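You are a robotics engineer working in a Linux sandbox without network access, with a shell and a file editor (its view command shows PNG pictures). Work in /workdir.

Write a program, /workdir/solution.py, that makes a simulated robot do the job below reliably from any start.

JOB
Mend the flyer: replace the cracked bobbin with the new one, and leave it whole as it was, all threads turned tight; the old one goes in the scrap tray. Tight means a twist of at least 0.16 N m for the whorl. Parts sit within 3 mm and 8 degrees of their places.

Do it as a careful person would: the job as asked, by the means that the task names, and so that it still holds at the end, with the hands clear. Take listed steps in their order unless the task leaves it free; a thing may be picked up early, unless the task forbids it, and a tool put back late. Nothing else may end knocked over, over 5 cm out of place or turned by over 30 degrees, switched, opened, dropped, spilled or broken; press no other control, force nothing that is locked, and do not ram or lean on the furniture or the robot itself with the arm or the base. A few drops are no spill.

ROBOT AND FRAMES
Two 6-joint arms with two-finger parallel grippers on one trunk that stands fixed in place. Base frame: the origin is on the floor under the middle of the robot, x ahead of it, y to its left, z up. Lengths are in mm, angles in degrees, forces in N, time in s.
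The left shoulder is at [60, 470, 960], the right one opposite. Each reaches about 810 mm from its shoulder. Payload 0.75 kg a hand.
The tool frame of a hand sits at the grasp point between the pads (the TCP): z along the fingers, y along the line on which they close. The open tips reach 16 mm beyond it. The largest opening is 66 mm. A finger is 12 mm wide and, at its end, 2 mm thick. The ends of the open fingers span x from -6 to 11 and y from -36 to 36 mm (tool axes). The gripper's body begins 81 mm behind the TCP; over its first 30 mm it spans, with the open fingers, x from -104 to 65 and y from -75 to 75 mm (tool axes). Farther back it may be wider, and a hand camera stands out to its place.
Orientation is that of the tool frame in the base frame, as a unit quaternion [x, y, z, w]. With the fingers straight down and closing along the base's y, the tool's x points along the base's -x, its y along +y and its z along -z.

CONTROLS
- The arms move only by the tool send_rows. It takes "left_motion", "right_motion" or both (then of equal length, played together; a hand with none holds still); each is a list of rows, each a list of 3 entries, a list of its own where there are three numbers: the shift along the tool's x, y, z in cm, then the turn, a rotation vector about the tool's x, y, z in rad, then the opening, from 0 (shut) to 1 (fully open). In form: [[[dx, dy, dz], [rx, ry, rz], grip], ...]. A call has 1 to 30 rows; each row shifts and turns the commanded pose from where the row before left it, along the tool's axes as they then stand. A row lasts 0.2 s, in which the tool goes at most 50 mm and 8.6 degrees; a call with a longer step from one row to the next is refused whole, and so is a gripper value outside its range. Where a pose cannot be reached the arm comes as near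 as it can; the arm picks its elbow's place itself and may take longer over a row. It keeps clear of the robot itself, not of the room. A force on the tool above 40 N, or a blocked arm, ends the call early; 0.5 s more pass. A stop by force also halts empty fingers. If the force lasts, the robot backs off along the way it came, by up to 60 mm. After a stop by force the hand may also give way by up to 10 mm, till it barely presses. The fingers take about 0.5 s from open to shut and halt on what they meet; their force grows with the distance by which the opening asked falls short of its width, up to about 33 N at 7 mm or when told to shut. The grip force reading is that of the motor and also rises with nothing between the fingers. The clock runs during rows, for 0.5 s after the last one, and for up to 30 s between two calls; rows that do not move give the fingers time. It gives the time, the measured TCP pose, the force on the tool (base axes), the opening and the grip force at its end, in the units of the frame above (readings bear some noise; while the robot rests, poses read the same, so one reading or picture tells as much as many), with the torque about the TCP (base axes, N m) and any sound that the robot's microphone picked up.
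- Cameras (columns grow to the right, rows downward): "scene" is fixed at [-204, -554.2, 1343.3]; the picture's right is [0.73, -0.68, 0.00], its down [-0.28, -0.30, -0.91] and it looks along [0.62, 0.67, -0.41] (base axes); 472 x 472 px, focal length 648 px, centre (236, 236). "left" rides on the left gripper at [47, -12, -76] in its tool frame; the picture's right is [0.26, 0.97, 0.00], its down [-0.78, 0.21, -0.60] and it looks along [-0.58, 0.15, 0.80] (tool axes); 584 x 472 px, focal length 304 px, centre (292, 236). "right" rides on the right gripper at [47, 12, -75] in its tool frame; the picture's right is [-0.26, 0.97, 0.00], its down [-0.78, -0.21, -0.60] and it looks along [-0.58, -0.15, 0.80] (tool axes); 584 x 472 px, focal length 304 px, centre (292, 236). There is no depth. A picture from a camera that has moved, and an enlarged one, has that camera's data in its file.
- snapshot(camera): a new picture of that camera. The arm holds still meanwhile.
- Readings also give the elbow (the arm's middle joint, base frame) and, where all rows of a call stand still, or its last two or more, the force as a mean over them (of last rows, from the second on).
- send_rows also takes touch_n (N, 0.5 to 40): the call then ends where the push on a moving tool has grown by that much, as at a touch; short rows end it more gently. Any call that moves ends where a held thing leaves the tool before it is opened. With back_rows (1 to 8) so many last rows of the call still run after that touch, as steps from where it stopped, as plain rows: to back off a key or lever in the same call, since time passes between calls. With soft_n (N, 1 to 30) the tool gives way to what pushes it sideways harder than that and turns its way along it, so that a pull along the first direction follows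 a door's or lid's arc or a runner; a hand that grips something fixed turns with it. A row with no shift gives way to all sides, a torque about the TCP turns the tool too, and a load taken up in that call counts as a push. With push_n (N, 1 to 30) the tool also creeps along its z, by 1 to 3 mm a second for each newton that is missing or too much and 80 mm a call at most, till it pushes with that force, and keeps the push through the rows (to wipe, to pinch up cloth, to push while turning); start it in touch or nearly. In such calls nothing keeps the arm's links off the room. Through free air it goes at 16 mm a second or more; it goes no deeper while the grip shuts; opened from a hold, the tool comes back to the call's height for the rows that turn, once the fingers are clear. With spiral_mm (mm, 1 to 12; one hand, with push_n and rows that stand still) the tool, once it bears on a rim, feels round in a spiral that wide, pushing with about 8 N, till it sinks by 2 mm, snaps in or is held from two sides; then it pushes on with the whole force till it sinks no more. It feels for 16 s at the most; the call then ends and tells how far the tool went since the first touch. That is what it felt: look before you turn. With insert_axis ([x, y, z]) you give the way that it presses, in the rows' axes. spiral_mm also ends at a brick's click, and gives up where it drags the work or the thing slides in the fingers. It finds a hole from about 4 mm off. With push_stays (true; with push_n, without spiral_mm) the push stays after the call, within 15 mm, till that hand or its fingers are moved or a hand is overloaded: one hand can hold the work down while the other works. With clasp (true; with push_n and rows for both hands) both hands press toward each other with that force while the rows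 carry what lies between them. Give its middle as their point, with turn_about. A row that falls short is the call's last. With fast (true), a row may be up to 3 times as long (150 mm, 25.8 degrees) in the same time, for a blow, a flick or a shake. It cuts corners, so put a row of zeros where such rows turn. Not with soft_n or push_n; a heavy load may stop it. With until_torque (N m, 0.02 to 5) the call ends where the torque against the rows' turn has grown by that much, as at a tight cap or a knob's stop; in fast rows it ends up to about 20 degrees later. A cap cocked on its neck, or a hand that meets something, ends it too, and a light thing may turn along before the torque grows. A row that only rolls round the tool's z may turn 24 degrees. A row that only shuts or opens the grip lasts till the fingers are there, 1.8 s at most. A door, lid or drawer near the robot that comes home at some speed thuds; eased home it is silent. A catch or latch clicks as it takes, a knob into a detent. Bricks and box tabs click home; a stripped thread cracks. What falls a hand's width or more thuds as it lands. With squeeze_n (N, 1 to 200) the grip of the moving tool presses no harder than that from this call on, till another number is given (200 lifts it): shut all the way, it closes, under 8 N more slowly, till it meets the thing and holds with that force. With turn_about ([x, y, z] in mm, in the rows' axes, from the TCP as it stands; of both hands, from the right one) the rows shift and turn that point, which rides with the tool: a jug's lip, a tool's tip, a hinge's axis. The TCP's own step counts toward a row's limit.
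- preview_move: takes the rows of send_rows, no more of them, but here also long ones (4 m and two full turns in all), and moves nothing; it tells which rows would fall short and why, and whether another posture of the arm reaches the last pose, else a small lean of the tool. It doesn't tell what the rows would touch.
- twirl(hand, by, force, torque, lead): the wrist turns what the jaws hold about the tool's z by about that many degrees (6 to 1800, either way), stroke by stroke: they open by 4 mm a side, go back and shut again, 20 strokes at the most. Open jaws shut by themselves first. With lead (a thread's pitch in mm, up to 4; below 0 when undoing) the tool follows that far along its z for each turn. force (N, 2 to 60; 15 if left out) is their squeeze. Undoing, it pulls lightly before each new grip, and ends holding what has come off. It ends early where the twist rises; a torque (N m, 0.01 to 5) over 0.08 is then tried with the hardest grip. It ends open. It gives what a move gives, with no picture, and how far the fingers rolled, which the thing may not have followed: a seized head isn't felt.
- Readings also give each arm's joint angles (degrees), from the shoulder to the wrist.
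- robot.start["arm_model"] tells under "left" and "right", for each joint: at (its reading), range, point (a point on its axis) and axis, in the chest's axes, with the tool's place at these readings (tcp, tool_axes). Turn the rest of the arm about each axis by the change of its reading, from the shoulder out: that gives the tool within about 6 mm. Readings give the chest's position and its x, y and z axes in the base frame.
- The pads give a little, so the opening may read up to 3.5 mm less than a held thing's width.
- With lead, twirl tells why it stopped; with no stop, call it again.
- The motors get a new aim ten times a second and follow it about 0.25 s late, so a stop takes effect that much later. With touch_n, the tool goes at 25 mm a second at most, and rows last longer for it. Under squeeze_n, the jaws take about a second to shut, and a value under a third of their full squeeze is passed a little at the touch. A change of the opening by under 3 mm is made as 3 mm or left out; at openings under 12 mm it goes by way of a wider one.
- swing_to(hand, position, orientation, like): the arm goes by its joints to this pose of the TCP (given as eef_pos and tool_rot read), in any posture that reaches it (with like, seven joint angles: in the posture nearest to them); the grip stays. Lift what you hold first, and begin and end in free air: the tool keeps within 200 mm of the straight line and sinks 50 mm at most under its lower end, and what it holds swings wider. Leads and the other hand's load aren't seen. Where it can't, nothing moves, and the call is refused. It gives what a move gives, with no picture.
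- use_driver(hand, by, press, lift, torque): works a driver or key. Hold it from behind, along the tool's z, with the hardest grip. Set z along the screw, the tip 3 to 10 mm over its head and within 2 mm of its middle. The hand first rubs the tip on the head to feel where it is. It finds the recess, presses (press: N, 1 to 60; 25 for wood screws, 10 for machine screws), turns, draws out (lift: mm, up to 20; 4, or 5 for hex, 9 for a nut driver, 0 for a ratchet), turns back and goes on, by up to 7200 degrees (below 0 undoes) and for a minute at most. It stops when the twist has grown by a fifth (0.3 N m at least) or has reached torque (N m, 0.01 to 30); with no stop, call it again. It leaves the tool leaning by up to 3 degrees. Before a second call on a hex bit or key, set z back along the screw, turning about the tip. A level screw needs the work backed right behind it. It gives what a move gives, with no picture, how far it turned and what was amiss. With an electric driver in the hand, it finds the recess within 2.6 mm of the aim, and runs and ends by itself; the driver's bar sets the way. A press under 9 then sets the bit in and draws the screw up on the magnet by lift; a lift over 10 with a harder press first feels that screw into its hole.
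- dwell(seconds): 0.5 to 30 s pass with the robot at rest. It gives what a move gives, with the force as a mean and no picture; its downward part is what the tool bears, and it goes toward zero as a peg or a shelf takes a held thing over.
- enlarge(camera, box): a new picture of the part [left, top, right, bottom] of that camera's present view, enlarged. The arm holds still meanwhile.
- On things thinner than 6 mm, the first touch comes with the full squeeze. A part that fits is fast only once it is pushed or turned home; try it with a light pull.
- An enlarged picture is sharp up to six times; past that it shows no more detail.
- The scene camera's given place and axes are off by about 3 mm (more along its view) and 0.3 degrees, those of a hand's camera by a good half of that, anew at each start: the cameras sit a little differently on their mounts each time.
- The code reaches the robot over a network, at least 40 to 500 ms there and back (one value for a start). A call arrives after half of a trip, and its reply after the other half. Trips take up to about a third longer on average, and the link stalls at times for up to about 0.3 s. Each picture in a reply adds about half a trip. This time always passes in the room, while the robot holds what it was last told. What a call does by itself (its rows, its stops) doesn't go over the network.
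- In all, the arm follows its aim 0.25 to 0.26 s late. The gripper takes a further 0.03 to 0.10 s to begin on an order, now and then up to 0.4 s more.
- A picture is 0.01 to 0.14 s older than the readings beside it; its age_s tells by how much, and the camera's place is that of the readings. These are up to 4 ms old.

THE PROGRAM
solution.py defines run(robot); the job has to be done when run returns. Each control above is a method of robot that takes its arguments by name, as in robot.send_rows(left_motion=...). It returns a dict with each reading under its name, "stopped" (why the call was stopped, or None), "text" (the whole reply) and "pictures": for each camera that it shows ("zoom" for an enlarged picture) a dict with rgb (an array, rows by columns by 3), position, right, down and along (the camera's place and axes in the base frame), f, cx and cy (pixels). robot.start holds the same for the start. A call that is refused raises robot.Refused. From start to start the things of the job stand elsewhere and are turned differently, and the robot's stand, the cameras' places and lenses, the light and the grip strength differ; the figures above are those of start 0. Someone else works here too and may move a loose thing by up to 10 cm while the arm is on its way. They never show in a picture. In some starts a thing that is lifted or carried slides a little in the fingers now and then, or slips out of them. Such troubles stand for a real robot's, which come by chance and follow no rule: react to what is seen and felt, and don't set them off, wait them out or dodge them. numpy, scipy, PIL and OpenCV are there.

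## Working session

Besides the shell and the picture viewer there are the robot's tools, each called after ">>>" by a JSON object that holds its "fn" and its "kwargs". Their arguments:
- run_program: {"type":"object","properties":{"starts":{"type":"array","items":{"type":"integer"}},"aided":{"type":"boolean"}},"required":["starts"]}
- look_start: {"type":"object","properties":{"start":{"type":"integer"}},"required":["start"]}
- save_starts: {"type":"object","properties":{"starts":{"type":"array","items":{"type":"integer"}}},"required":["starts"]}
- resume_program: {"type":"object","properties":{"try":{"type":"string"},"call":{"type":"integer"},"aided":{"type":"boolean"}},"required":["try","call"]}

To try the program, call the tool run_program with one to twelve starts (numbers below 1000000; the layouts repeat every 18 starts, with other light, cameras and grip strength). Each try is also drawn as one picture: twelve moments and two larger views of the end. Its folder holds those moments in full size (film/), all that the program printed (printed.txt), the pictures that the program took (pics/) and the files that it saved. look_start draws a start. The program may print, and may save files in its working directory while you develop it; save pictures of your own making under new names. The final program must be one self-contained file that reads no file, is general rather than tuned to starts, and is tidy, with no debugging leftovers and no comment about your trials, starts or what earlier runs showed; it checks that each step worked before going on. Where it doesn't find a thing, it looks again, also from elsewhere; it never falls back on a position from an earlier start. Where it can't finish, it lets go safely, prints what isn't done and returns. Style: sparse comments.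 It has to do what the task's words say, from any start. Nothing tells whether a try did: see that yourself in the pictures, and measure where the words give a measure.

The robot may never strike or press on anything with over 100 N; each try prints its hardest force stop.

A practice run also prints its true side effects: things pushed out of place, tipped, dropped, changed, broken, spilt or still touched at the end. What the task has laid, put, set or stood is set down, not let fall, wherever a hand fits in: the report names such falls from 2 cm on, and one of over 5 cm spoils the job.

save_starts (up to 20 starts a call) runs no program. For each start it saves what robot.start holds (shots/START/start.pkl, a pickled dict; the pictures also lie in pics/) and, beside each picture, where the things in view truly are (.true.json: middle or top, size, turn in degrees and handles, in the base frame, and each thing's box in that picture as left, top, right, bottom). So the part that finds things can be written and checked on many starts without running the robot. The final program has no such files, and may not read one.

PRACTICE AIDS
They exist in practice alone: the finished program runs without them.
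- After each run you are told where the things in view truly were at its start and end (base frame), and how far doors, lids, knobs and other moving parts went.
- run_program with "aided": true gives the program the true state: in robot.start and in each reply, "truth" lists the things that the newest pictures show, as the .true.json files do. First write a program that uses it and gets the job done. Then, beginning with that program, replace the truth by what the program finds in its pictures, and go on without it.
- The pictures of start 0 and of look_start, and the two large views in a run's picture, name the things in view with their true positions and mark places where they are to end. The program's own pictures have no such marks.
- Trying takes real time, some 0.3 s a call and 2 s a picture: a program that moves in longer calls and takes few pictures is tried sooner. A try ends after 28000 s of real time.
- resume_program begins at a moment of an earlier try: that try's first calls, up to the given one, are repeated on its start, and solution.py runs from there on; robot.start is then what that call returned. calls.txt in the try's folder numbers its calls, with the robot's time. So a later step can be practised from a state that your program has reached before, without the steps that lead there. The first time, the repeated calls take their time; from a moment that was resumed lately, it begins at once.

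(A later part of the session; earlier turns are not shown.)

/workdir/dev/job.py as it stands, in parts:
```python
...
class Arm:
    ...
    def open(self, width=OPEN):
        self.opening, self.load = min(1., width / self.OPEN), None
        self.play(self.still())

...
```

>>> {"fn": "run_program", "kwargs": {"starts": [212,213,214,215,216,217]}}

```text
start 212: the program ran to its end; ended at 473 s after 273 calls; force stops 0; side effects: none; picture: runs/058_start212/film.png
truly, at the start (base frame, mm): new bobbin middle [534.0, 238.0, 830.0], turned 157.0 degrees; leather collar middle [430.0, 160.0, 945.0], turned -90.0 degrees; whorl middle [430.0, 160.0, 963.0], turned -90.0 degrees; cracked bobbin middle [430.0, 160.0, 888.0], turned -90.0 degrees; scrap tray inside top [415.0, -5.0, 784.0], turned -90.0 degrees; scrap tray middle [415.0, -5.0, 795.0], turned -90.0 degrees; cake of yarn middle [480.0, -185.0, 807.0], turned -90.0 degrees; woven place mat middle [510.0, 474.0, 781.0], its own corners [[661.0, 418.0, 781.0], [660.0, 420.0, 783.0], [363.0, 422.0, 783.0], [361.0, 421.0, 781.0]], 52% lying open; yarn winder crank middle [650.0, -65.0, 882.0], turned to 0.0 degrees (shut 0.0, open 360.0); cake of yarn middle [440.0, -305.0, 807.0], turned -90.0 degrees
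truly, at the end (base frame, mm): new bobbin middle [430.0, 160.0, 888.0], turned 176.0 degrees; leather collar middle [430.0, 160.0, 945.0], turned -75.0 degrees; whorl middle [430.0, 160.0, 963.0], turned 111.0 degrees; cracked bobbin middle [417.0, -2.0, 834.0], turned -79.0 degrees; scrap tray inside top [415.0, -5.0, 784.0], turned -90.0 degrees
truly, parts that move: yarn winder crank turns from 0 (shut) to 360 (open) degrees: 0 at the start, 0 to 0 on the way, 0 at the end; fifth handwork table drawer slides from 0 (shut) to 340 (open) mm: 0 at the start, 0 to 0 on the way, 0 at the end; last handwork table drawer slides from 0 (shut) to 340 (open) mm: 0 at the start, 0 to 0 on the way, 0 at the end

start 213: the program ran to its end; ended at 481 s after 285 calls; force stops 0; side effects: none; picture: runs/058_start213/film.png
truly, at the start (base frame, mm): new bobbin middle [523.0, 186.0, 830.0], turned 21.0 degrees; leather collar middle [430.0, 60.0, 945.0], turned -90.0 degrees; whorl middle [430.0, 60.0, 963.0], turned -90.0 degrees; cracked bobbin middle [430.0, 60.0, 888.0], turned -90.0 degrees; scrap tray inside top [415.0, -105.0, 784.0], turned -90.0 degrees; scrap tray middle [415.0, -105.0, 795.0], turned -90.0 degrees; cake of yarn middle [480.0, -285.0, 807.0], turned -90.0 degrees; woven place mat middle [510.0, 374.0, 781.0], its own corners [[661.0, 318.0, 781.0], [660.0, 320.0, 783.0], [363.0, 322.0, 783.0], [361.0, 321.0, 781.0]], 52% lying open; yarn winder crank middle [650.0, -165.0, 882.0], turned to 0.0 degrees (shut 0.0, open 360.0)
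truly, at the end (base frame, mm): new bobbin middle [430.0, 59.0, 888.0], turned -19.0 degrees; leather collar middle [430.0, 60.0, 945.0], turned 107.0 degrees; whorl middle [430.0, 60.0, 963.0], turned -173.0 degrees; cracked bobbin middle [413.0, -106.0, 834.0], turned -76.0 degrees; scrap tray inside top [415.0, -105.0, 784.0], turned -90.0 degrees
truly, parts that move: yarn winder crank turns from 0 (shut) to 360 (open) degrees: 0 at the start, 0 to 0 on the way, 0 at the end; fifth handwork table drawer slides from 0 (shut) to 340 (open) mm: 0 at the start, 0 to 0 on the way, 0 at the end; fourth handwork table drawer slides from 0 (shut) to 340 (open) mm: 0 at the start, 0 to 0 on the way, 0 at the end; last handwork table drawer slides from 0 (shut) to 340 (open) mm: 0 at the start, 0 to 0 on the way, 0 at the end
Trying again: the new bobbin is not where it was.

start 214: the program ran to its end; ended at 522 s after 322 calls; force stops 0; side effects: none; picture: runs/058_start214/film.png
truly, at the start (base frame, mm): new bobbin middle [521.0, 171.0, 830.0], turned 121.0 degrees; leather collar middle [430.0, 60.0, 945.0], turned -90.0 degrees; whorl middle [430.0, 60.0, 963.0], turned -90.0 degrees; cracked bobbin middle [430.0, 60.0, 888.0], turned -90.0 degrees; scrap tray inside top [415.0, -105.0, 784.0], turned -90.0 degrees; scrap tray middle [415.0, -105.0, 795.0], turned -90.0 degrees; cake of yarn middle [480.0, -285.0, 807.0], turned -90.0 degrees; woven place mat middle [510.0, 374.0, 781.0], its own corners [[661.0, 318.0, 781.0], [660.0, 320.0, 783.0], [363.0, 322.0, 783.0], [361.0, 321.0, 781.0]], 52% lying open; yarn winder crank middle [650.0, -165.0, 882.0], turned to 0.0 degrees (shut 0.0, open 360.0)
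truly, at the end (base frame, mm): new bobbin middle [431.0, 60.0, 888.0], turned 126.0 degrees; leather collar middle [431.0, 60.0, 945.0], turned -82.0 degrees; whorl middle [430.0, 60.0, 963.0], turned -180.0 degrees; cracked bobbin middle [411.0, -106.0, 834.0], turned -72.0 degrees; scrap tray inside top [415.0, -105.0, 784.0], turned -90.0 degrees
truly, parts that move: yarn winder crank turns from 0 (shut) to 360 (open) degrees: 0 at the start, 0 to 0 on the way, 0 at the end; fifth handwork table drawer slides from 0 (shut) to 340 (open) mm: 0 at the start, 0 to 0 on the way, 0 at the end; fourth handwork table drawer slides from 0 (shut) to 340 (open) mm: 0 at the start, 0 to 0 on the way, 0 at the end; third handwork table drawer slides from 0 (shut) to 340 (open) mm: 0 at the start, 0 to 0 on the way, 0 at the end; last handwork table drawer slides from 0 (shut) to 340 (open) mm: 0 at the start, 0 to 0 on the way, 0 at the end

start 215: the program ran to its end; ended at 586 s after 278 calls; force stops 0; side effects: none; picture: runs/058_start215/film.png
truly, at the start (base frame, mm): new bobbin middle [543.0, 204.0, 830.0], turned 151.0 degrees; leather collar middle [430.0, 160.0, 945.0], turned -90.0 degrees; whorl middle [430.0, 160.0, 963.0], turned -90.0 degrees; cracked bobbin middle [430.0, 160.0, 888.0], turned -90.0 degrees; scrap tray inside top [415.0, -5.0, 784.0], turned -90.0 degrees; scrap tray middle [415.0, -5.0, 795.0], turned -90.0 degrees; cake of yarn middle [480.0, -185.0, 807.0], turned -90.0 degrees; cake of yarn middle [440.0, -305.0, 807.0], turned -90.0 degrees; yarn winder crank middle [650.0, -65.0, 882.0], turned to 0.0 degrees (shut 0.0, open 360.0); woven place mat middle [510.0, 474.0, 781.0], its own corners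 [[661.0, 418.0, 781.0], [660.0, 420.0, 783.0], [363.0, 422.0, 783.0], [361.0, 421.0, 781.0]], 52% lying open
truly, at the end (base frame, mm): new bobbin middle [430.0, 159.0, 888.0], turned 103.0 degrees; leather collar middle [431.0, 160.0, 945.0], turned -76.0 degrees; whorl middle [430.0, 160.0, 963.0], turned 152.0 degrees; cracked bobbin middle [419.0, -8.0, 834.0], turned -77.0 degrees; scrap tray inside top [415.0, -5.0, 784.0], turned -90.0 degrees
truly, parts that move: yarn winder crank turns from 0 (shut) to 360 (open) degrees: 0 at the start, 0 to 0 on the way, 0 at the end; fifth handwork table drawer slides from 0 (shut) to 340 (open) mm: 0 at the start, 0 to 0 on the way, 0 at the end; fourth handwork table drawer slides from 0 (shut) to 340 (open) mm: 0 at the start, 0 to 0 on the way, 0 at the end; last handwork table drawer slides from 0 (shut) to 340 (open) mm: 0 at the start, 0 to 0 on the way, 0 at the end
Trying again: the new bobbin is not where it was.

start 216: the program ran to its end; ended at 445 s after 280 calls; force stops 0; side effects: none; picture: runs/058_start216/film.png
truly, at the start (base frame, mm): new bobbin middle [338.0, 13.0, 830.0], turned 169.0 degrees; leather collar middle [430.0, 60.0, 945.0], turned -90.0 degrees; whorl middle [430.0, 60.0, 963.0], turned -90.0 degrees; cracked bobbin middle [430.0, 60.0, 888.0], turned -90.0 degrees; scrap tray inside top [415.0, -105.0, 784.0], turned -90.0 degrees; scrap tray middle [415.0, -105.0, 795.0], turned -90.0 degrees; cake of yarn middle [480.0, -285.0, 807.0], turned -90.0 degrees; woven place mat middle [510.0, 374.0, 781.0], its own corners [[661.0, 318.0, 781.0], [660.0, 320.0, 783.0], [363.0, 322.0, 783.0], [361.0, 321.0, 781.0]], 52% lying open
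truly, at the end (base frame, mm): new bobbin middle [430.0, 60.0, 888.0], turned 134.0 degrees; leather collar middle [430.0, 60.0, 945.0], turned -85.0 degrees; whorl middle [430.0, 60.0, 963.0], turned 59.0 degrees; cracked bobbin middle [410.0, -111.0, 834.0], turned -76.0 degrees; scrap tray inside top [415.0, -105.0, 784.0], turned -90.0 degrees
truly, parts that move: yarn winder crank turns from 0 (shut) to 360 (open) degrees: 0 at the start, 0 to 0 on the way, 0 at the end; fifth handwork table drawer slides from 0 (shut) to 340 (open) mm: 0 at the start, 0 to 0 on the way, 0 at the end; fourth handwork table drawer slides from 0 (shut) to 340 (open) mm: 0 at the start, 0 to 0 on the way, 0 at the end; third handwork table drawer slides from 0 (shut) to 340 (open) mm: 0 at the start, 0 to 0 on the way, 0 at the end; last handwork table drawer slides from 0 (shut) to 340 (open) mm: 0 at the start, 0 to 0 on the way, 0 at the end

start 217: the program ran to its end; ended at 584 s after 281 calls; force stops 0; side effects: none; picture: runs/058_start217/film.png
truly, at the start (base frame, mm): new bobbin middle [494.0, 233.0, 830.0], turned 164.0 degrees; leather collar middle [430.0, 60.0, 945.0], turned -90.0 degrees; whorl middle [430.0, 60.0, 963.0], turned -90.0 degrees; cracked bobbin middle [430.0, 60.0, 888.0], turned -90.0 degrees; scrap tray inside top [415.0, -105.0, 784.0], turned -90.0 degrees; scrap tray middle [415.0, -105.0, 795.0], turned -90.0 degrees; cake of yarn middle [480.0, -285.0, 807.0], turned -90.0 degrees
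truly, at the end (base frame, mm): new bobbin middle [430.0, 60.0, 888.0], turned 142.0 degrees; leather collar middle [430.0, 60.0, 945.0], turned 76.0 degrees; whorl middle [430.0, 60.0, 963.0], turned -112.0 degrees; cracked bobbin middle [411.0, -113.0, 834.0], turned -76.0 degrees; cake of yarn middle [440.0, -405.0, 807.0], turned -90.0 degrees
truly, parts that move: yarn winder crank turns from 0 (shut) to 360 (open) degrees: 0 at the start, 0 to 0 on the way, 0 at the end; fifth handwork table drawer slides from 0 (shut) to 340 (open) mm: 0 at the start, 0 to 0 on the way, 0 at the end; fourth handwork table drawer slides from 0 (shut) to 340 (open) mm: 0 at the start, 0 to 0 on the way, 0 at the end; third handwork table drawer slides from 0 (shut) to 340 (open) mm: 0 at the start, 0 to 0 on the way, 0 at the end
```

View /workdir/runs/058_start212/film.png

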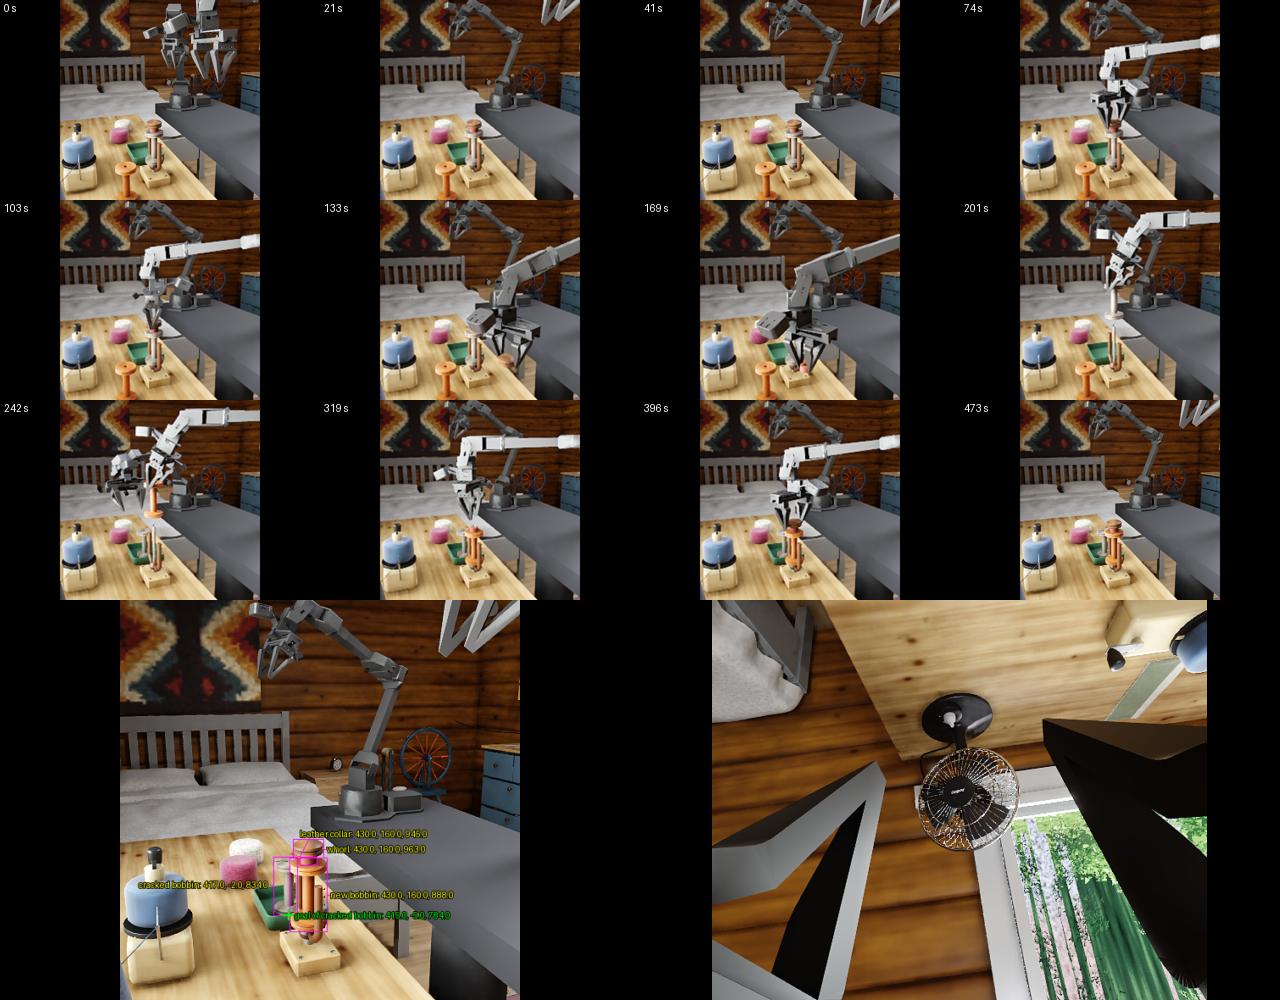

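```bash
cd /workdir; for s in 212 213 214 215 216 217; do echo "== $s"; cat runs/058_start$s/printed.txt; tail -n 14 runs/058_start$s/calls.txt | cut -c1-200; done; ls dev; ls runs | tail -n 14
```

```text
== 212
260 454.5 s send_rows
261 456.1 s send_rows
262 457.1 s send_rows
263 458.1 s send_rows
264 459.0 s send_rows
265 460.1 s send_rows
266 462.1 s send_rows
267 465.4 s send_rows
268 465.7 s enlarge
269 466.7 s enlarge
270 467.6 s enlarge
271 468.7 s swing_to
272 471.6 s send_rows
273 472.6 s swing_to
== 213
Trying again: the new bobbin is not where it was.
272 463.6 s send_rows
273 465.2 s send_rows
274 466.0 s send_rows
275 466.9 s send_rows
276 467.8 s send_rows
277 468.8 s send_rows
278 470.5 s send_rows
279 473.7 s send_rows
280 473.9 s enlarge
281 474.7 s enlarge
282 475.5 s enlarge
283 476.7 s swing_to
284 480.1 s send_rows
285 481.0 s swing_to
== 214
309 504.5 s send_rows
310 506.1 s send_rows
311 507.0 s send_rows
312 507.8 s send_rows
313 508.7 s send_rows
314 509.7 s send_rows
315 511.4 s send_rows
316 514.7 s send_rows
317 514.9 s enlarge
318 515.7 s enlarge
319 516.4 s enlarge
320 517.5 s swing_to
321 521.0 s send_rows
322 521.8 s swing_to
== 215
Trying again: the new bobbin is not where it was.
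265 563.0 s send_rows
266 565.0 s send_rows
267 566.1 s send_rows
268 567.4 s send_rows
269 568.6 s send_rows
270 570.0 s send_rows
271 572.2 s send_rows
272 575.9 s send_rows
273 576.4 s enlarge
274 577.7 s enlarge
275 579.0 s enlarge
276 580.6 s swing_to
277 583.9 s send_rows
278 585.2 s swing_to
== 216
267 428.8 s send_rows
268 429.6 s send_rows
269 430.3 s send_rows
270 431.1 s send_rows
271 431.9 s send_rows
272 433.7 s send_rows
273 435.3 s send_rows
274 438.4 s send_rows
275 438.5 s enlarge
276 439.2 s enlarge
277 439.8 s enlarge
278 440.8 s swing_to
279 444.2 s send_rows
280 445.0 s swing_to
== 217
268 562.0 s send_rows
269 563.8 s send_rows
270 565.0 s send_rows
271 566.2 s send_rows
272 567.3 s send_rows
273 568.6 s send_rows
274 570.8 s send_rows
275 574.2 s send_rows
276 574.7 s enlarge
277 575.9 s enlarge
278 577.1 s enlarge
279 578.6 s swing_to
280 582.2 s send_rows
281 583.4 s swing_to
__pycache__
arm.py
ba.py
ba2.py
build.py
c1.py
col2.py
d.sh
dbg.py
ed.py
f1.py
f2.py
f3.py
f4.py
final_054.py
job.py
kin.py
l.sh
models.py
mont.py
mot.py
p1.py
p2.py
p3.py
poses006.pkl
prof.py
s.sh
s1.py
sag.py
stub.py
t1.py
t2.py
t3.py
t4.py
tray2.py
vis.py
054_start207
054_start208
054_start209
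054_start210
054_start211
055_start205
056_start209
057_start200
058_start212
058_start213
058_start214
058_start215
058_start216
058_start217
```

```bash
cd /workdir; sed -n 1020,1441p solution.py
```

```text
        poses = [self.placing(arm, point, 0, grasp.inverse() @ part.pose) for point in points]
        spare = min(arm.spare(pose) for pose in poses + [grasp])
        gap = self.clearance([grasp.raised(-back) for back in (0, 35, 70)], part, foot + 8).min()
        comfort, choosy = self.comfort([grasp], part)[0], points and not part.tall
        if spare < -35 or gap < (6 if choosy else 2) or choosy and comfort < -20:
            return None
        strain = .1 * angle(grasp.R[:, 1], arm.frame(grasp.p).R[:, 1]) + 30 * abs(grasp.R[2, 1]) + .3 * abs(tilt)
        likeness = sum(max(0., 1 - grasp.angle_to(failed) / 60) for failed in part.failed_grasps
                       if flat(failed.p - grasp.p) < 20)
        return min(gap, 25) + min(spare, 20) + .5 * comfort - strain - 80 * likeness

    def plan(self, part, points):
        """The best arm and grasp that take a part so that it can be stood on these points."""
        ends, options = [part.pose] + [part.pose @ part.flip] * bool(part.lies and part.reversible), []
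        for end, arm, way in product(ends, self.arms, self.ways(part, points)):
            part.pose = end
            merit = self.merit(arm, part, points, *way)
            if merit is not None:
                options.append((merit, end, arm, way))
        for _, end, arm, way in sorted(options, key=lambda option: -option[0]):
            part.pose = end
            if all(arm.reaches(arm.reachable(self.grasping(arm, part, *way).raised(-back))) for back in (0, 65)):
                return arm, *way

    def close(self, arm, part):
        arm.shut()
        if abs(arm.width + 2 - 2 * part.radius) > 5:
            raise Miss(f'the fingers missed the {part.name}')

    def aimed(self, arm, part, tilt, swing, shift):
        """The grasp, after a look through the hand's own camera."""
        if part in self.stack:
            self.register(arm)
        else:
            pose = self.sight(part, arm.camera, part.pose, shift, 1. + shift * part.lies)
            if not pose:
                raise Miss(f'the {part.name} is not where it was')
            if part.lies:
                part.pose = pose
            else:
                part.note(pose)
        return self.grasping(arm, part, tilt, swing)

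    def take(self, part, *points):
        """Grips a part, on the spindle or on the table, so that it can be stood on these points."""
        if part in self.stack:
            part.pose = self.flyer.raised(part.seat)
        choice = self.plan(part, points)
        for _ in range(3):
            if not choice and points:
                self.park(self.lift(self.take(part)))
                choice = self.plan(part, points)
        if not choice:
            raise Miss(f'no hand can get at the {part.name}')
        arm, *way = choice
        self.retire(self.other(arm))
        arm.sync()
        arm.open(part.opening)
        part.failed_grasps.append(self.grasping(arm, part, *way))
        self.travel(arm, part.failed_grasps[-1].raised(-65))
        arm.line(self.aimed(arm, part, *way, 6).raised(-32), free=True)
        grasp, offset = self.aimed(arm, part, *way, 2), np.zeros(3)
        if part.tall or part.lies:
            arm.settle(grasp, along=2)
        else:
            for left in (2, 1, 0):
                arm.settle(grasp.moved(offset + 6 * UP), 1.2)
                arm.lower(grasp.moved(offset))
                grasp = self.aimed(arm, part, *way, 2)
                error = grasp.p - arm.pose.p
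                worst = max(abs(error @ grasp.R[:, 0]), .6 * abs(error @ grasp.R[:, 1]), -error[2])
                if worst < (2.5 if left else 4):
                    break
                offset += np.r_[.8 * error[:2], min(error[2], 0)]
            else:
                raise Miss(f'the fingers do not get down to the {part.name}')
        grip = arm.pose.inverse() @ part.pose
        self.close(arm, part)
        part.failed_grasps.clear()
        arm.load, arm.grip = part, grip.moved([0, -grip([0, 0, part.height - 6])[1], 0])
        return arm

    def gauge(self, arm, camera=None):
        """Looks where the held part is; it may have slid, or swung about the line between the pads."""
        part, guess = arm.load, arm.pose @ arm.grip
        if not arm.holds():
            raise Miss(f'the {part.name} slipped out')
        wide = [(swing, 10., 15.) for swing in [0] + [25, -25, 50, -50, 75, -75, 100, -100] * part.tall]
        for swing, *limits in [(0, 3., 2.), (0, 6., 7.), *wide, (0, 6., 7., FAIR_FIT)]:
            swung = guess.turned(turn(np.radians(swing) * arm.pose.R[:, 1]), arm.pose([PAD, 0, 0]))
            pose = self.sight(part, camera or arm.camera, swung, *limits)
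            if pose:
                arm.grip = arm.pose.inverse() @ pose
                return pose
        raise Miss(f'the {part.name} does not show in the fingers')

    def lift(self, arm):
        """Lifts the held part off the spindle or the table."""
        part, rise = arm.load, 30
        if part in self.stack:
            rise = HOVER + 5 - self.flyer.inverse()((arm.pose @ arm.grip).p)[2]
            self.stack.remove(part)
        arm.line(arm.pose.moved(rise * UP), step=10)
        self.gauge(arm)
        return arm

    def release(self, arm):
        part = arm.load
        part.note(arm.pose @ arm.grip)
        arm.open(part.opening)
        arm.line(arm.pose.raised(-45))

    def stand(self, arm, point, swing):
        """Sets the held part down on a point, from just above it."""
        part = arm.load
        arm.line(self.setting(arm, point + 12 * UP, swing), step=15)
        arm.lower(self.setting(arm, point, swing), arm.grip.p)
        self.release(arm)
        pose = self.sight(part, arm.camera, part.pose, 4, 1.) if not part.lies else None
        pose = pose or self.search(part, arm.camera, point)
        if not pose:
            raise Miss(f'the {part.name} is not where it was set down')
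        part.note(pose)

    def free_spot(self, arm):
        """A bare spot near the flyer and away from the table's edge where the hand has room, and the swing for it."""
        part, spots = arm.load, self.cells[11:54:3, ::3].reshape(-1, 3)
        apart = 170 if grip_tilt(arm.grip) > 90 else 0  # a part left on its edge has to be taken again from the side
        spots = spots[(abs(flat(spots - arm.shoulder) - 425) < 145) & (flat(spots - self.flyer.p) > apart)]
        for camera in chain([None], self.cameras(self.flyer.p - 150 * arm.outward(self.flyer.p))):
            if camera:
                self.chart(camera)
            options = list(product(spots[self.room(spots) > part.radius + 20], range(-135, 136, 45)))
            if not options:
                continue
            poses = [self.setting(arm, *option) for option in options]
            places, swings = (np.array(column) for column in zip(*options))
            gaps, offsets = self.clearance(poses, part), places - self.flyer.p
            merit = (np.minimum(gaps, 40) + self.comfort(poses, part) + .4 * np.minimum(self.room(places), 60)
                     - .06 * flat(offsets) + .15 * np.minimum(offsets[:, 0], 0) - .04 * np.abs(swings))
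            for best in np.argsort(-merit):
                if gaps[best] > 8 and all(arm.reaches(poses[best].moved(up * UP)) for up in (0, 200)):
                    return options[best]
        raise Miss(f'there is no room for the {part.name}')

    def park(self, arm):
        for _ in range(3):
            spot, swing = self.free_spot(arm)
            self.bare[flat(self.cells - spot) < 10] = 0
            self.travel(arm, self.setting(arm, spot + 135 * UP, swing))
            if self.new in self.loose(arm.load):
                with suppress(Miss):
                    self.find(self.new)
            try:
                self.gauge(arm)
            except Miss:
                if not arm.holds():
                    raise
            pose = self.setting(arm, spot, swing)
            if arm.spare(pose) > -15 and self.clearance([pose], arm.load)[0] > 6:
                return self.stand(arm, spot, swing)
        raise Miss(f'there is no room for the {arm.load.name}')

    def let_go(self):
        """Sets down what is still held and lifts the hands away."""
        for arm in sorted(self.arms, key=lambda arm: arm.holds()):
            arm.sync()
            if arm.holds():
                self.park(arm)
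            elif arm.opening == 0:
                if arm.load:
                    arm.load.pose = arm.pose @ arm.grip
                arm.open()
            self.retire(arm)


# ---------------------------------------------------------------- the job

THREAD, FULL_THREAD = 5., 1440.  # mm and degrees from tight to free
TIGHT, ENOUGH = .26, .19  # N m


class Job(Handling):
    undone, retaken = 0., False

    def grip_whorl(self, arm, roll):
        """Takes a fresh, centred grip on the whorl while it is on the spindle."""
        rise = THREAD * np.clip(self.undone / FULL_THREAD, 0, 1)
        arm.open(self.whorl.opening)
        arm.roll(roll)
        arm.settle(arm.frame(self.flyer([0, 0, self.whorl.seat + rise + 12]), 0, -roll), .8, 4)
        self.close(arm, self.whorl)

    def comes_free(self, arm):
        """Pulls lightly on the whorl."""
        start = arm.pose
        for least in (4, 11):
            arm.line(arm.pose.moved(13 * UP), step=7)
            if arm.pose.p[2] < start.p[2] + least:
                arm.relax()
                return False
        arm.load, arm.grip = self.whorl, start.inverse() @ self.flyer.raised(self.whorl.seat + THREAD)
        return True

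    def unscrew(self):
        arm, helper = self.nearest(self.flyer.p)
        self.retire(helper)
        arm.open(self.whorl.opening)
        self.travel(arm, arm.frame(self.flyer([0, 0, 170]), 0, -160))
        self.register(arm)
        arm.line(arm.frame(self.flyer([0, 0, 145]), 0, -160))
        self.register(arm)
        for _ in range(14):
            self.grip_whorl(arm, 160)
            start, roll = arm.pose, arm.q[5]
            if self.undone < 90:
                arm.roll(135, 4)
                if flat(arm.pose.p - start.p) > 3:
                    continue
            arm.roll(-160, until_torque=.15)
            self.undone += roll - arm.q[5]
            if self.undone > FULL_THREAD and self.comes_free(arm):
                return arm
        raise Miss('the whorl does not come off')

    def remove(self, part):
        """Takes a part off the spindle and stands it on the table."""
        if part in self.stack:
            self.park(self.lift(self.unscrew() if part is self.whorl else self.take(part)))
        elif self.in_tray(part, 20) or lowest(part.points()) > self.table + 15:
            self.park(self.lift(self.take(part)))

    def scrap(self):
        part = self.old
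        self.find_tray()
        if self.in_tray(part):
            if self.retaken or not self.plan(part, []):
                return
            self.retaken = True
        points = [self.tray([0, 0, TRAY_FLOOR])] + [self.flyer([0, 0, HOVER])] * (part in self.stack)
        arm = self.lift(self.take(part, *points))
        for _ in range(3):
            point = self.tray([0, 0, TRAY_FLOOR])
            swings = [swing for swing in (0, 25, -25, 50, -50) if arm.reaches(self.placing(arm, point, swing))]
            if not swings:
                break
            gaps = self.clearance([self.placing(arm, point, swing) for swing in swings], part)
            swing = swings[np.argmax(np.minimum(gaps, 25))]
            self.travel(arm, self.placing(arm, point + 100 * UP, swing))
            with suppress(Miss):
                self.find_tray()
            if flat(self.tray.p - point) < 15:
                self.gauge(arm)
                self.stand(arm, self.tray([0, 0, TRAY_FLOOR]), swing)
                if self.in_tray(part):
                    return
                break
        raise Miss(f'the {part.name} is not in the tray')

    def held(self, arm):
        """Where the held part is as against the flyer; a bobbin hides the spindle from its own hand's camera."""
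        if arm.load.tall:
            return self.flyer.inverse() @ self.gauge(arm, self.other(arm).camera)
        self.register(arm)
        return self.flyer.inverse() @ self.gauge(arm)

    def assist(self, arm):
        """Brings the other hand's camera to the held bobbin; a look from a second side takes out its error in depth."""
        helper = self.other(arm)
        (u, p), (v, q) = [(self.observe(helper, swing), self.gauge(arm, helper.camera).p)
                          for swing in (-40 * helper.side, 0)]
        depth = np.linalg.solve(np.c_[u, -v][:2], (q - p)[:2])[1]
        helper.correct(helper.pose.moved(np.clip(depth, -4, 4) * v))
        return v

    def slip_on(self, arm, depth, swing=0.):
        """Lowers the held part over the spindle, down to a height."""
        def over(height):
            return arm.reachable(self.placing(arm, self.flyer([0, 0, height]) + aside, swing), arm.grip.p)

        part, aside = arm.load, 0.
        self.travel(arm, over(HOVER + 10))
        unsure = self.assist(arm) if part.tall else .5 * unit(-arm.pose.R[:, 0] * [1, 1, 0])
        for aside in np.outer((0, -2, 2, -4, 4), unsure):
            for _ in range(5):
                pose = self.held(arm)
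                lean = angle((arm.pose @ arm.grip).axis, (over(pose.p[2]) @ arm.grip).axis)
                if flat(self.flyer(pose.p) - self.flyer.p - aside) < 1 and abs(pose.p[2] - HOVER) < 6 and lean < 2:
                    break
                arm.settle(over(HOVER), .6, 4, arm.grip.p)
            if depth < SPINDLE - 15:
                arm.line(over(SPINDLE - 13), step=6, hold=True)
            else:
                arm.lower(over(depth), arm.grip.p)
            pose = self.held(arm)
            if pose.p[2] < SPINDLE - 4.5 and flat(pose.p) < 5:
                break
            arm.line(arm.pose.moved((HOVER - pose.p[2]) * UP), step=10)
        else:
            raise Miss(f'the {part.name} does not go onto the spindle')
        for count in range(10):
            if pose.p[2] < depth + 2.5 + .5 * count:
                return
            goal = arm.pose.moved(-min(pose.p[2] - depth, 40) * UP)
            if pose.p[2] - depth > 40:
                arm.line(goal, step=8)
            else:
                arm.lower(goal)
            pose = self.held(arm)
        raise Miss(f'the {part.name} sticks on the spindle')

    def seated(self, part, arm, within):
        """Whether a part shows on the spindle, within so much of its seat."""
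        self.register(arm)
        pose = self.sight(part, arm.camera, self.flyer.raised(part.seat + within / 3), within / 2, 1.5)
        offset = pose and self.flyer.inverse()(pose.p) - part.seat * UP
        return pose is not None and flat(offset) < 5 and abs(offset[2]) < within

    def mount(self, part):
        if part not in self.stack:
            arm = self.lift(self.take(part, self.flyer([0, 0, HOVER if part.tall else SPINDLE])))
            self.slip_on(arm, part.seat)
            self.release(arm)
            self.stack.append(part)
            if not self.seated(part, arm, 3):
                raise Miss(f'the {part.name} is not on its seat')

    def tighten(self, arm):
        """Turns the whorl by small steps till it is tight or the pads slip; tells the twist that it took."""
        def step():
            arm.roll(arm.inverse(arm.command, arm.q)[5] + 1.5)
            return arm.twist

        arm.open(self.whorl.opening)
        arm.roll(-10)
        friction = np.mean([step() for _ in range(7)][2:])
        self.grip_whorl(arm, 0)
        start, twists, most = arm.pose, [0.], 0.
        for count in range(36):
            twists.append(step() - friction)
            if flat(arm.pose.p - start.p) > 3:
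                break
            most = max(most, np.mean(twists[-2:]))
            if most > TIGHT or count > 12 and np.mean(twists[-4:]) < .04:
                break
        arm.relax()
        return most

    def screw_on(self):
        part = self.whorl
        arm = self.lift(self.unscrew() if part in self.stack else self.take(part, self.flyer([0, 0, part.seat])))
        self.undone = FULL_THREAD
        self.slip_on(arm, part.seat + THREAD, 160)
        self.stack.append(part)
        arm.load = None
        for _ in range(12):
            roll = arm.q[5]
            arm.relax(2.5)
            stopped = arm.roll(160, 9, until_torque=.12)
            self.undone = max(0., self.undone + roll - arm.q[5])
            if stopped and any(self.tighten(arm) > ENOUGH for _ in range(3 if self.undone < 140 else 1)):
                break
            self.grip_whorl(arm, -160)
        else:
            raise Miss('the whorl does not get tight')
        self.undone = 0.
        arm.open()
        arm.line(arm.pose.raised(-45))
        self.observe(arm)
        if not self.seated(part, arm, 1.2):
            raise Miss('the whorl is tight but not on its seat')

    def locate(self, part):
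        """Looks whether a part is on the spindle, and else where it lies."""
        arm, rest = self.nearest(self.flyer.p)[0], [other for other in self.stack if other is not part]
        self.stack = rest + [part]
        with suppress(Miss):
            self.observe(arm)
            if self.seated(part, arm, 8 if part is self.whorl else 3):
                return
        self.stack = rest
        self.observe(arm)
        self.retire(arm)
        self.find(part)

    def attempt(self, step, part):
        """Does a step; after any trouble it frees the hands, looks where the part is and begins the step anew."""
        for left in (4, 3, 2, 1, 0):
            try:
                if left < 4:
                    self.let_go()
                    if part:
                        self.locate(part)
                return step()
            except Exception as trouble:
                if not left:
                    raise Miss(trouble) from trouble
                print(f'Trying again: {trouble}.')

    def steps(self):
        return [('find the things', self.survey, None),
                ('take off the whorl', lambda: self.remove(self.whorl), self.whorl),
                ('take off the collar', lambda: self.remove(self.collar), self.collar),
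                ('put the cracked bobbin in the scrap tray', self.scrap, self.old),
                ('fit the new bobbin', lambda: self.mount(self.new), self.new),
                ('put the collar back', lambda: self.mount(self.collar), self.collar),
                ('screw the whorl on tight', self.screw_on, self.whorl)]


def run(robot):
    job = Job(robot)
    steps = job.steps()
    try:
        while steps:
            job.attempt(*steps[0][1:])
            steps.pop(0)
    except Miss as miss:
        print(f'Giving up: {miss}. Not done: {"; ".join(step[0] for step in steps)}.')
    try:
        job.attempt(job.let_go, None)
    except Miss as miss:
        print(f'The hands are not clear: {miss}.')
```

```bash
cd /workdir; cat dev/stub.py; python3 - <<'E'
from PIL import Image, ImageDraw
ims=[]
for s in (213,214,215,216,217):
    im=Image.open(f'runs/058_start{s}/film.png').convert('RGB').crop((120,600,520,1000)).resize((520,520),Image.LANCZOS)
    ImageDraw.Draw(im).text((5,5),str(s),fill='white')
    ims.append(im)
M=Image.new('RGB',(1560,1040))
for i,im in enumerate(ims): M.paste(im,(520*(i%3),520*(i//3)))
M.save('/workdir/dev/ends_058.png')
E
for r in 055_start205 056_start209 057_start200; do echo == $r; cat runs/$r/printed.txt | head -60; head -n 3 runs/$r/calls.txt; done
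```

```text
import sys; sys.path.insert(0,'/workdir/dev')
import dbg
def run(robot):
    dbg.main(robot)
== 055_start205
idle friction 0.016 loosening twist by degree [0.31, 0.32, 0.3, 0.28, 0.3, 0.25, 0.26, 0.25, 0.25, 0.2, 0.2, 0.18, 0.2, 0.18, 0.19, 0.12, 0.12, 0.11, 0.12, 0.09, 0.11, 0.04, 0.04, 0.05, 0.04, 0.07, 0.06, 0.05, 0.07, 0.05, 0.02, 0.01, 0.05, 0.04, 0.03, 0.05, 0.05, 0.06, 0.05, 0.05, 0.04, 0.02, 0.02, 0.04, 0.04]
peak (mean of 2) 0.31, last 8 0.04
1 0.1 s snapshot
2 1.2 s swing_to
3 3.9 s send_rows
== 056_start209
idle friction 0.016 loosening twist by degree [0.2, 0.25, 0.27, 0.22, 0.24, 0.2, 0.19, 0.2, 0.19, 0.14, 0.17, 0.14, 0.07, 0.1, 0.12, 0.09, 0.09, 0.07, 0.05, 0.03, 0.04, 0.01, 0.02, 0.03, 0.03, 0.06, 0.04, 0.04, 0.02, 0.08, 0.06, 0.03, 0.05, 0.02, 0.0, -0.0, 0.03, 0.04, 0.02, 0.05, 0.04, 0.06, 0.02, 0.03, 0.03]
peak (mean of 2) 0.26, last 8 0.04
1 0.1 s snapshot
2 1.3 s swing_to
3 4.5 s send_rows
== 057_start200
idle friction 0.002 loosening twist by degree [0.2, 0.31, 0.33, 0.28, 0.26, 0.24, 0.26, 0.23, 0.22, 0.23, 0.17, 0.15, 0.15, 0.12, 0.11, 0.15, 0.11, 0.09, 0.08, 0.09, 0.13, 0.06, 0.06, 0.02, 0.01, 0.02, 0.06, 0.04, 0.05, 0.02, 0.05, 0.01, 0.07, 0.05, 0.03, 0.08, 0.0, 0.07, 0.04, 0.08, 0.02, 0.07, 0.04, 0.08, 0.05]
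peak (mean of 2) 0.32, last 8 0.06
1 0.1 s snapshot
2 1.4 s swing_to
3 4.0 s send_rows
```

View /workdir/dev/ends_058.png

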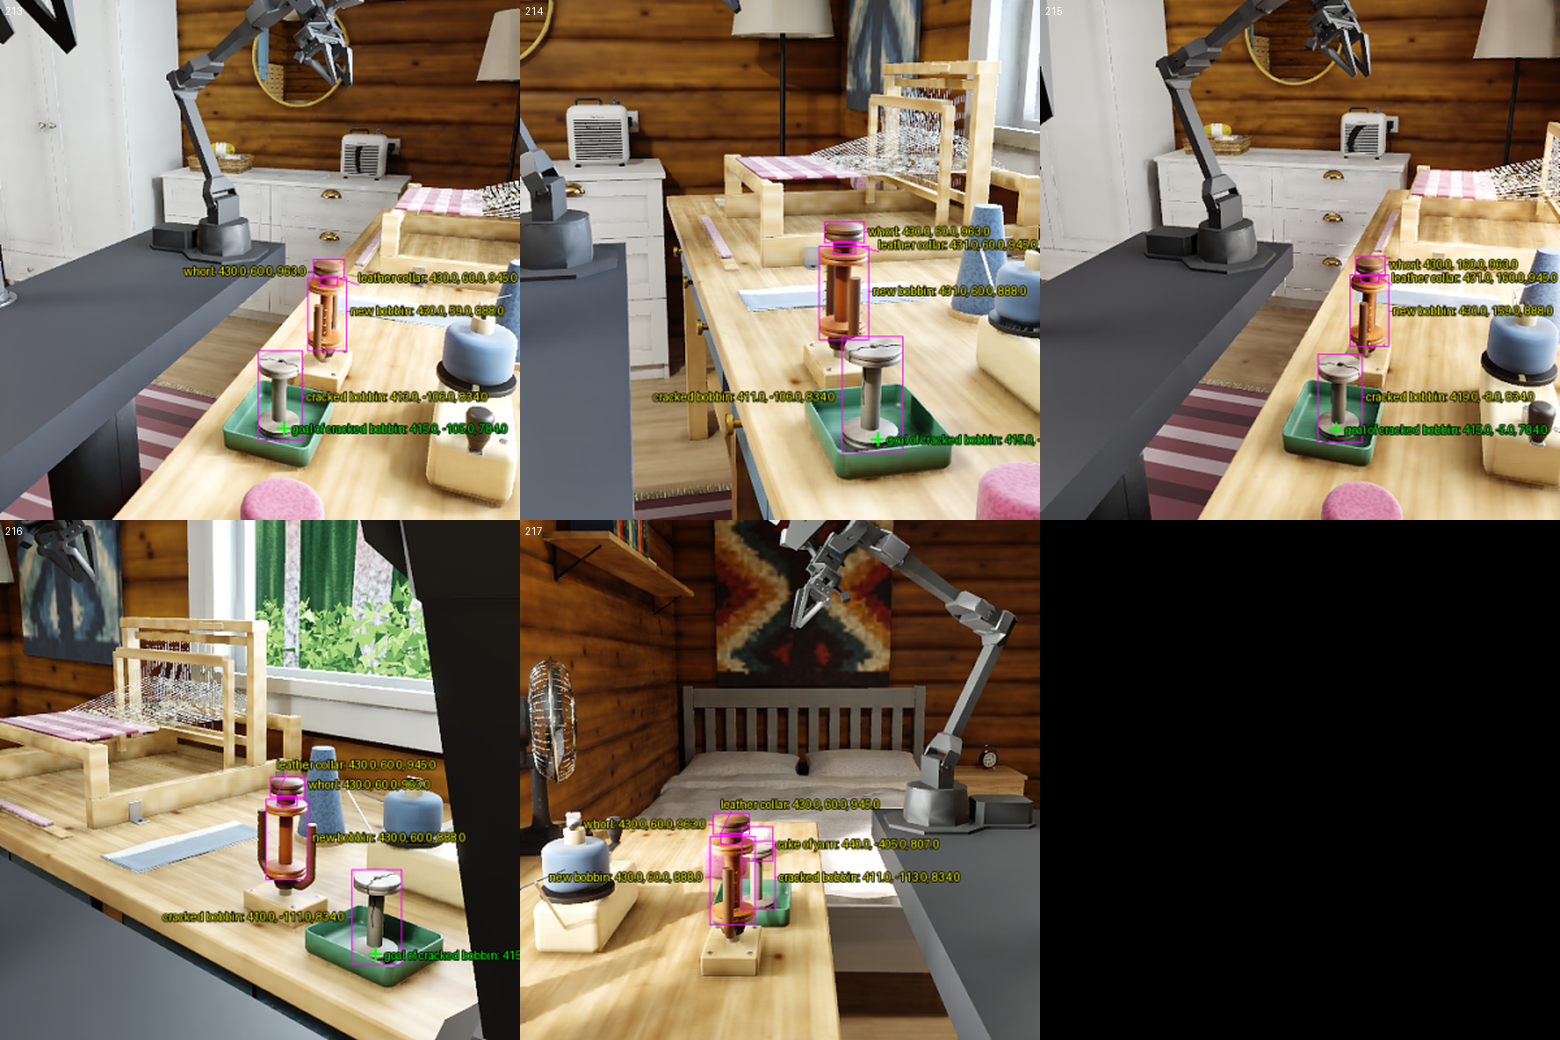

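```bash
cd /workdir; cat dev/dbg.py; for s in 208 210 211; do tail -n 1 runs/054_start$s/calls.txt; done
```

```text
"""Development harness: logs calls, draws fits, keeps checkpoints for resuming."""
import sys,pickle,os,time,numpy as np,cv2
import job
from job import *
np.set_printoptions(precision=2,suppress=True,linewidth=220)
G={'robot':None,'n':0,'truth':{},'fit':0,'clock':0,'quiet':False}
class Spy:
    def __getattr__(s,k):
        if k.startswith('__'): raise AttributeError(k)
        a=getattr(G['robot'],k)
        if k in('start','Refused'): return a
        def call(*x,**kw):
            r=a(*x,**kw); G['n']+=1; G['clock']=r.get('clock',G['clock'])
            for t in r.get('truth') or []: G['truth'][t['name']]=t
            if r.get('stopped'): log('STOP',r['stopped'])
            if k in('send_rows','swing_to','dwell'):
                for line in r['text'].split('\n'):
                    if 'sound' in line or 'heard' in line or 'slip' in line or 'short' in line: log('TEXT',line[:300])
            return r
        return call
def log(*a):
    with open('log.txt','a') as f: print('[%d %.0fs]'%(G['n'],G['clock']),*a,file=f)
def attach(robot):
    G['robot']=robot
    for t in robot.start.get('truth') or []: G['truth'][t['name']]=t
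    return Spy()
def truth(name):
    t=G['truth'].get(name); return t and (t.get('centre'),t.get('yaw'),t.get('tilt'))
def checkpoint(tag,state):
    pickle.dump((state,G['n'],G['truth']),open(f'ck_{tag}.pkl','wb')); log('CHECKPOINT',tag)
def restore(path):
    state,G['n'],G['truth']=pickle.load(open(path,'rb')); return state
def overlay(v,shape,pose,im=None,col=(0,255,0)):
    if im is None: im=np.ascontiguousarray(v.rgb.copy()); im[v.free==0]//=2
    X=v.contour(shape,pose,6*v.pixel(pose.p))[0]
    for u in v.project(pose(X)): cv2.circle(im,(int(round(u[0])),int(round(u[1]))),1,col,-1)
    return im
_fit=View.fit
def fit(s,shape,guess,shift,tilt,yaw=0.,pivot=None):
    f=_fit(s,shape,guess,shift,tilt,yaw,pivot)
    if G['quiet']: return f
    G['fit']+=1; name='f%03d_%d'%(G['n'],G['fit'])
    log(name,'solids',len(shape),'score %.2f'%f.score,'p',f.pose.p,'d',f.pose.p-guess.p,'rot',np.degrees(rotvec(f.pose.R)))
    cv2.imwrite(name+'.jpg',overlay(s,shape,f.pose)[...,::-1],[1,92])
    pickle.dump(dict(view=slim(s),shape=shape,guess=guess,args=(shift,tilt,yaw,pivot),fit=f),open(name+'.fit','wb'))
    return f
def slim(v): return dict(rgb=v.rgb,position=v.eye,right=v.axes[0],down=v.axes[1],along=v.axes[2],f=v.f,cx=v.centre[0]+.5,cy=v.centre[1]+.5,free=np.packbits(v.free))
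def fat(d):
    v=View(d); v.free=np.unpackbits(d['free'])[:v.free.size].reshape(v.free.shape); return v
def keep(tag,v):
    pickle.dump(dict(view=slim(v)),open(tag+'.fit','wb')); cv2.imwrite(tag+'.jpg',v.rgb[...,::-1],[1,92]); return v
View.fit=fit
def show(a,tag=''):
    log(tag,a.name,'p',a.pose.p,'q',a.q,'lag',a.inverse(a.command,a.q)-a.q-a.sag(a.q),'F',np.array(a.reply[a.name+'_force']),'w',a.width,'tw %.2f'%a.twist,'b',a.bias)
def verbose():
    _play=Arm.play
    def play(s,rows,**o):
        try: return _play(s,rows,**o)
        finally: show(s,'    ~ %d rows %s'%(len(rows),o or ''))
    Arm.play=play
def trace(names):
    import functools
    for n in names:
        def wrap(n,f):
            @functools.wraps(f)
            def g(s,*a,**k):
                desc=' '.join(getattr(x,'name',None) or (str(np.round(1.*x,1)) if isinstance(x,(np.ndarray,int,float,np.integer)) else '') for x in a)
                log('>',n,desc)
                if a and isinstance(a[0],Arm): held=a[0].load; z0=a[0].pose.p[2]
                try: r=f(s,*a,**k)
                except Miss as m:
                    log('!',n,m); raise
                if n in('free_spot','tighten','seated'): log('<',n,r)
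                if n=='free_spot':
                    im=np.dstack([np.uint8(np.clip(s.room(s.cells)*2.5+60*s.bare,0,255))]*3); im=cv2.resize(im,None,fx=3,fy=3,interpolation=0)
                    at=lambda p: tuple(int(v) for v in ((p-s.cells[0,0])[:2]/CELL*3+1)[::-1])
                    for x in s.parts:
                        if x.pose and x not in s.stack and x is not a[0].load: cv2.circle(im,at(x.pose.p),int(x.radius*.6),(0,128,255),2)
                    cv2.circle(im,at(s.flyer.p),30,(255,0,0),2); cv2.circle(im,at(r[0]),int(a[0].load.radius*.6),(0,0,255),2); cv2.imwrite('map.png',im)
                if n=='aimed': log('<',n,'tool off',r.inverse()(a[0].pose.p))
                if n=='plan': log('<',n,r and (r[0].name,r[1:]))
                if n=='held': log('<',n,r.p,r.axis,'grip',a[0].grip.p,a[0].grip.axis)
                if n in('find','stand'):
                    x=a[0] if n=='find' else held; log('<',n,x.pose(x.middle),x.pose.axis,truth({'collar':'leather collar'}.get(x.name,x.name)))
                if n=='comes_free': log('<',n,r,'rose %.1f'%(a[0].pose.p[2]-z0),'undone %.0f'%s.undone)
                if n=='assist': log('<',n,r,s.other(a[0]).error.p)
                if n=='find_tray': log('<',n,s.tray.p,'yaw %.0f'%np.degrees(rotvec(s.tray.R)[2]),truth('scrap tray'))
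                if n in('lift','close'): log('<',n,'w',a[0].width,'grip N',a[0].reply[a[0].name+'_grip_force'],a[0].grip and (a[0].grip.p,a[0].grip.axis))
                if n=='survey': log('<',n,s.flyer.p,[(x.name,x.error.p,np.degrees(rotvec(x.error.R))) for x in s.arms])
                return r
            return g
        setattr(Job,n,wrap(n,getattr(Job,n)))
    if 'DEV' not in G: G['DEV']=1
TRACE='comes_free assist aimed survey find find_tray plan take lift close stand free_spot park unscrew slip_on held seated tighten screw_on let_go locate'.split()
def dropper(seed,lo=3,hi=35):
    """practice only: lets the held part fall after some moving rows"""
    rng=np.random.default_rng(seed); _play=Arm.play
    def play(s,rows,**o):
        if G.get('drop') is not None and s.load and s.opening==0 and not o:
            moving=[i for i,r in enumerate(rows) if np.linalg.norm(r[0])>.3]
            if len(moving)>G['drop']:
                k=moving[G['drop']]; G['drop']=None; w=min(1.,(s.width+9)/66); G['lost']=s.load
                _play(s,rows[:k]+[[r[0],r[1],w] for r in rows[k:k+3]]); s.sync(); log('DROP',s.load.name,'at',(s.pose@s.grip).p)
                _play(s,[[[0,0,0],[0,0,0],w]]*5); s.line(s.pose.raised(-30)) if False else None; s.width=0.; s.opening=0.; raise Miss('dropped for practice')
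            G['drop']-=len(moving)
        return _play(s,rows,**o)
    Arm.play=play
    _holds=Arm.holds; _open=Arm.open
    Arm.holds=lambda s:_holds(s) and s.load is not G.get('lost')
    def opn(s,*a):
        if s.load is G.get('lost'): G['lost']=None
        return _open(s,*a)
    Arm.open=opn
    return lambda: G.__setitem__('drop',int(rng.integers(lo,hi)))
def main(robot,ck=None,start=0,stop=None,drops=(),seed=0,span=(3,22),pre=None):
    robot=attach(robot); trace(TRACE); verbose()
    J=restore(ck) if ck else Job(robot)
    steps=J.steps(); arm_drop=dropper(seed+int(abs(robot.start['left_eef_pos'][0])*10),*span)
    try:
        if pre:
            for a in J.arms: a.note(robot.start); a.sync()
            pre(J)
        for i in range(start,stop or len(steps)):
            G['drop']=None; i in drops and arm_drop(); log('==== STEP',i,steps[i][0]); J.attempt(*steps[i][1:]); checkpoint('%d'%(i+1),J)
        log('==== DONE'); print('DONE')
    except Miss as m: log('==== GIVE UP',m); print('GIVE UP',m)
    G['drop']=None
    try: J.attempt(J.let_go,None)
    except Miss as m: print('NOT CLEAR',m)
274 417.0 s swing_to
269 520.1 s swing_to
279 448.4 s send_rows
```

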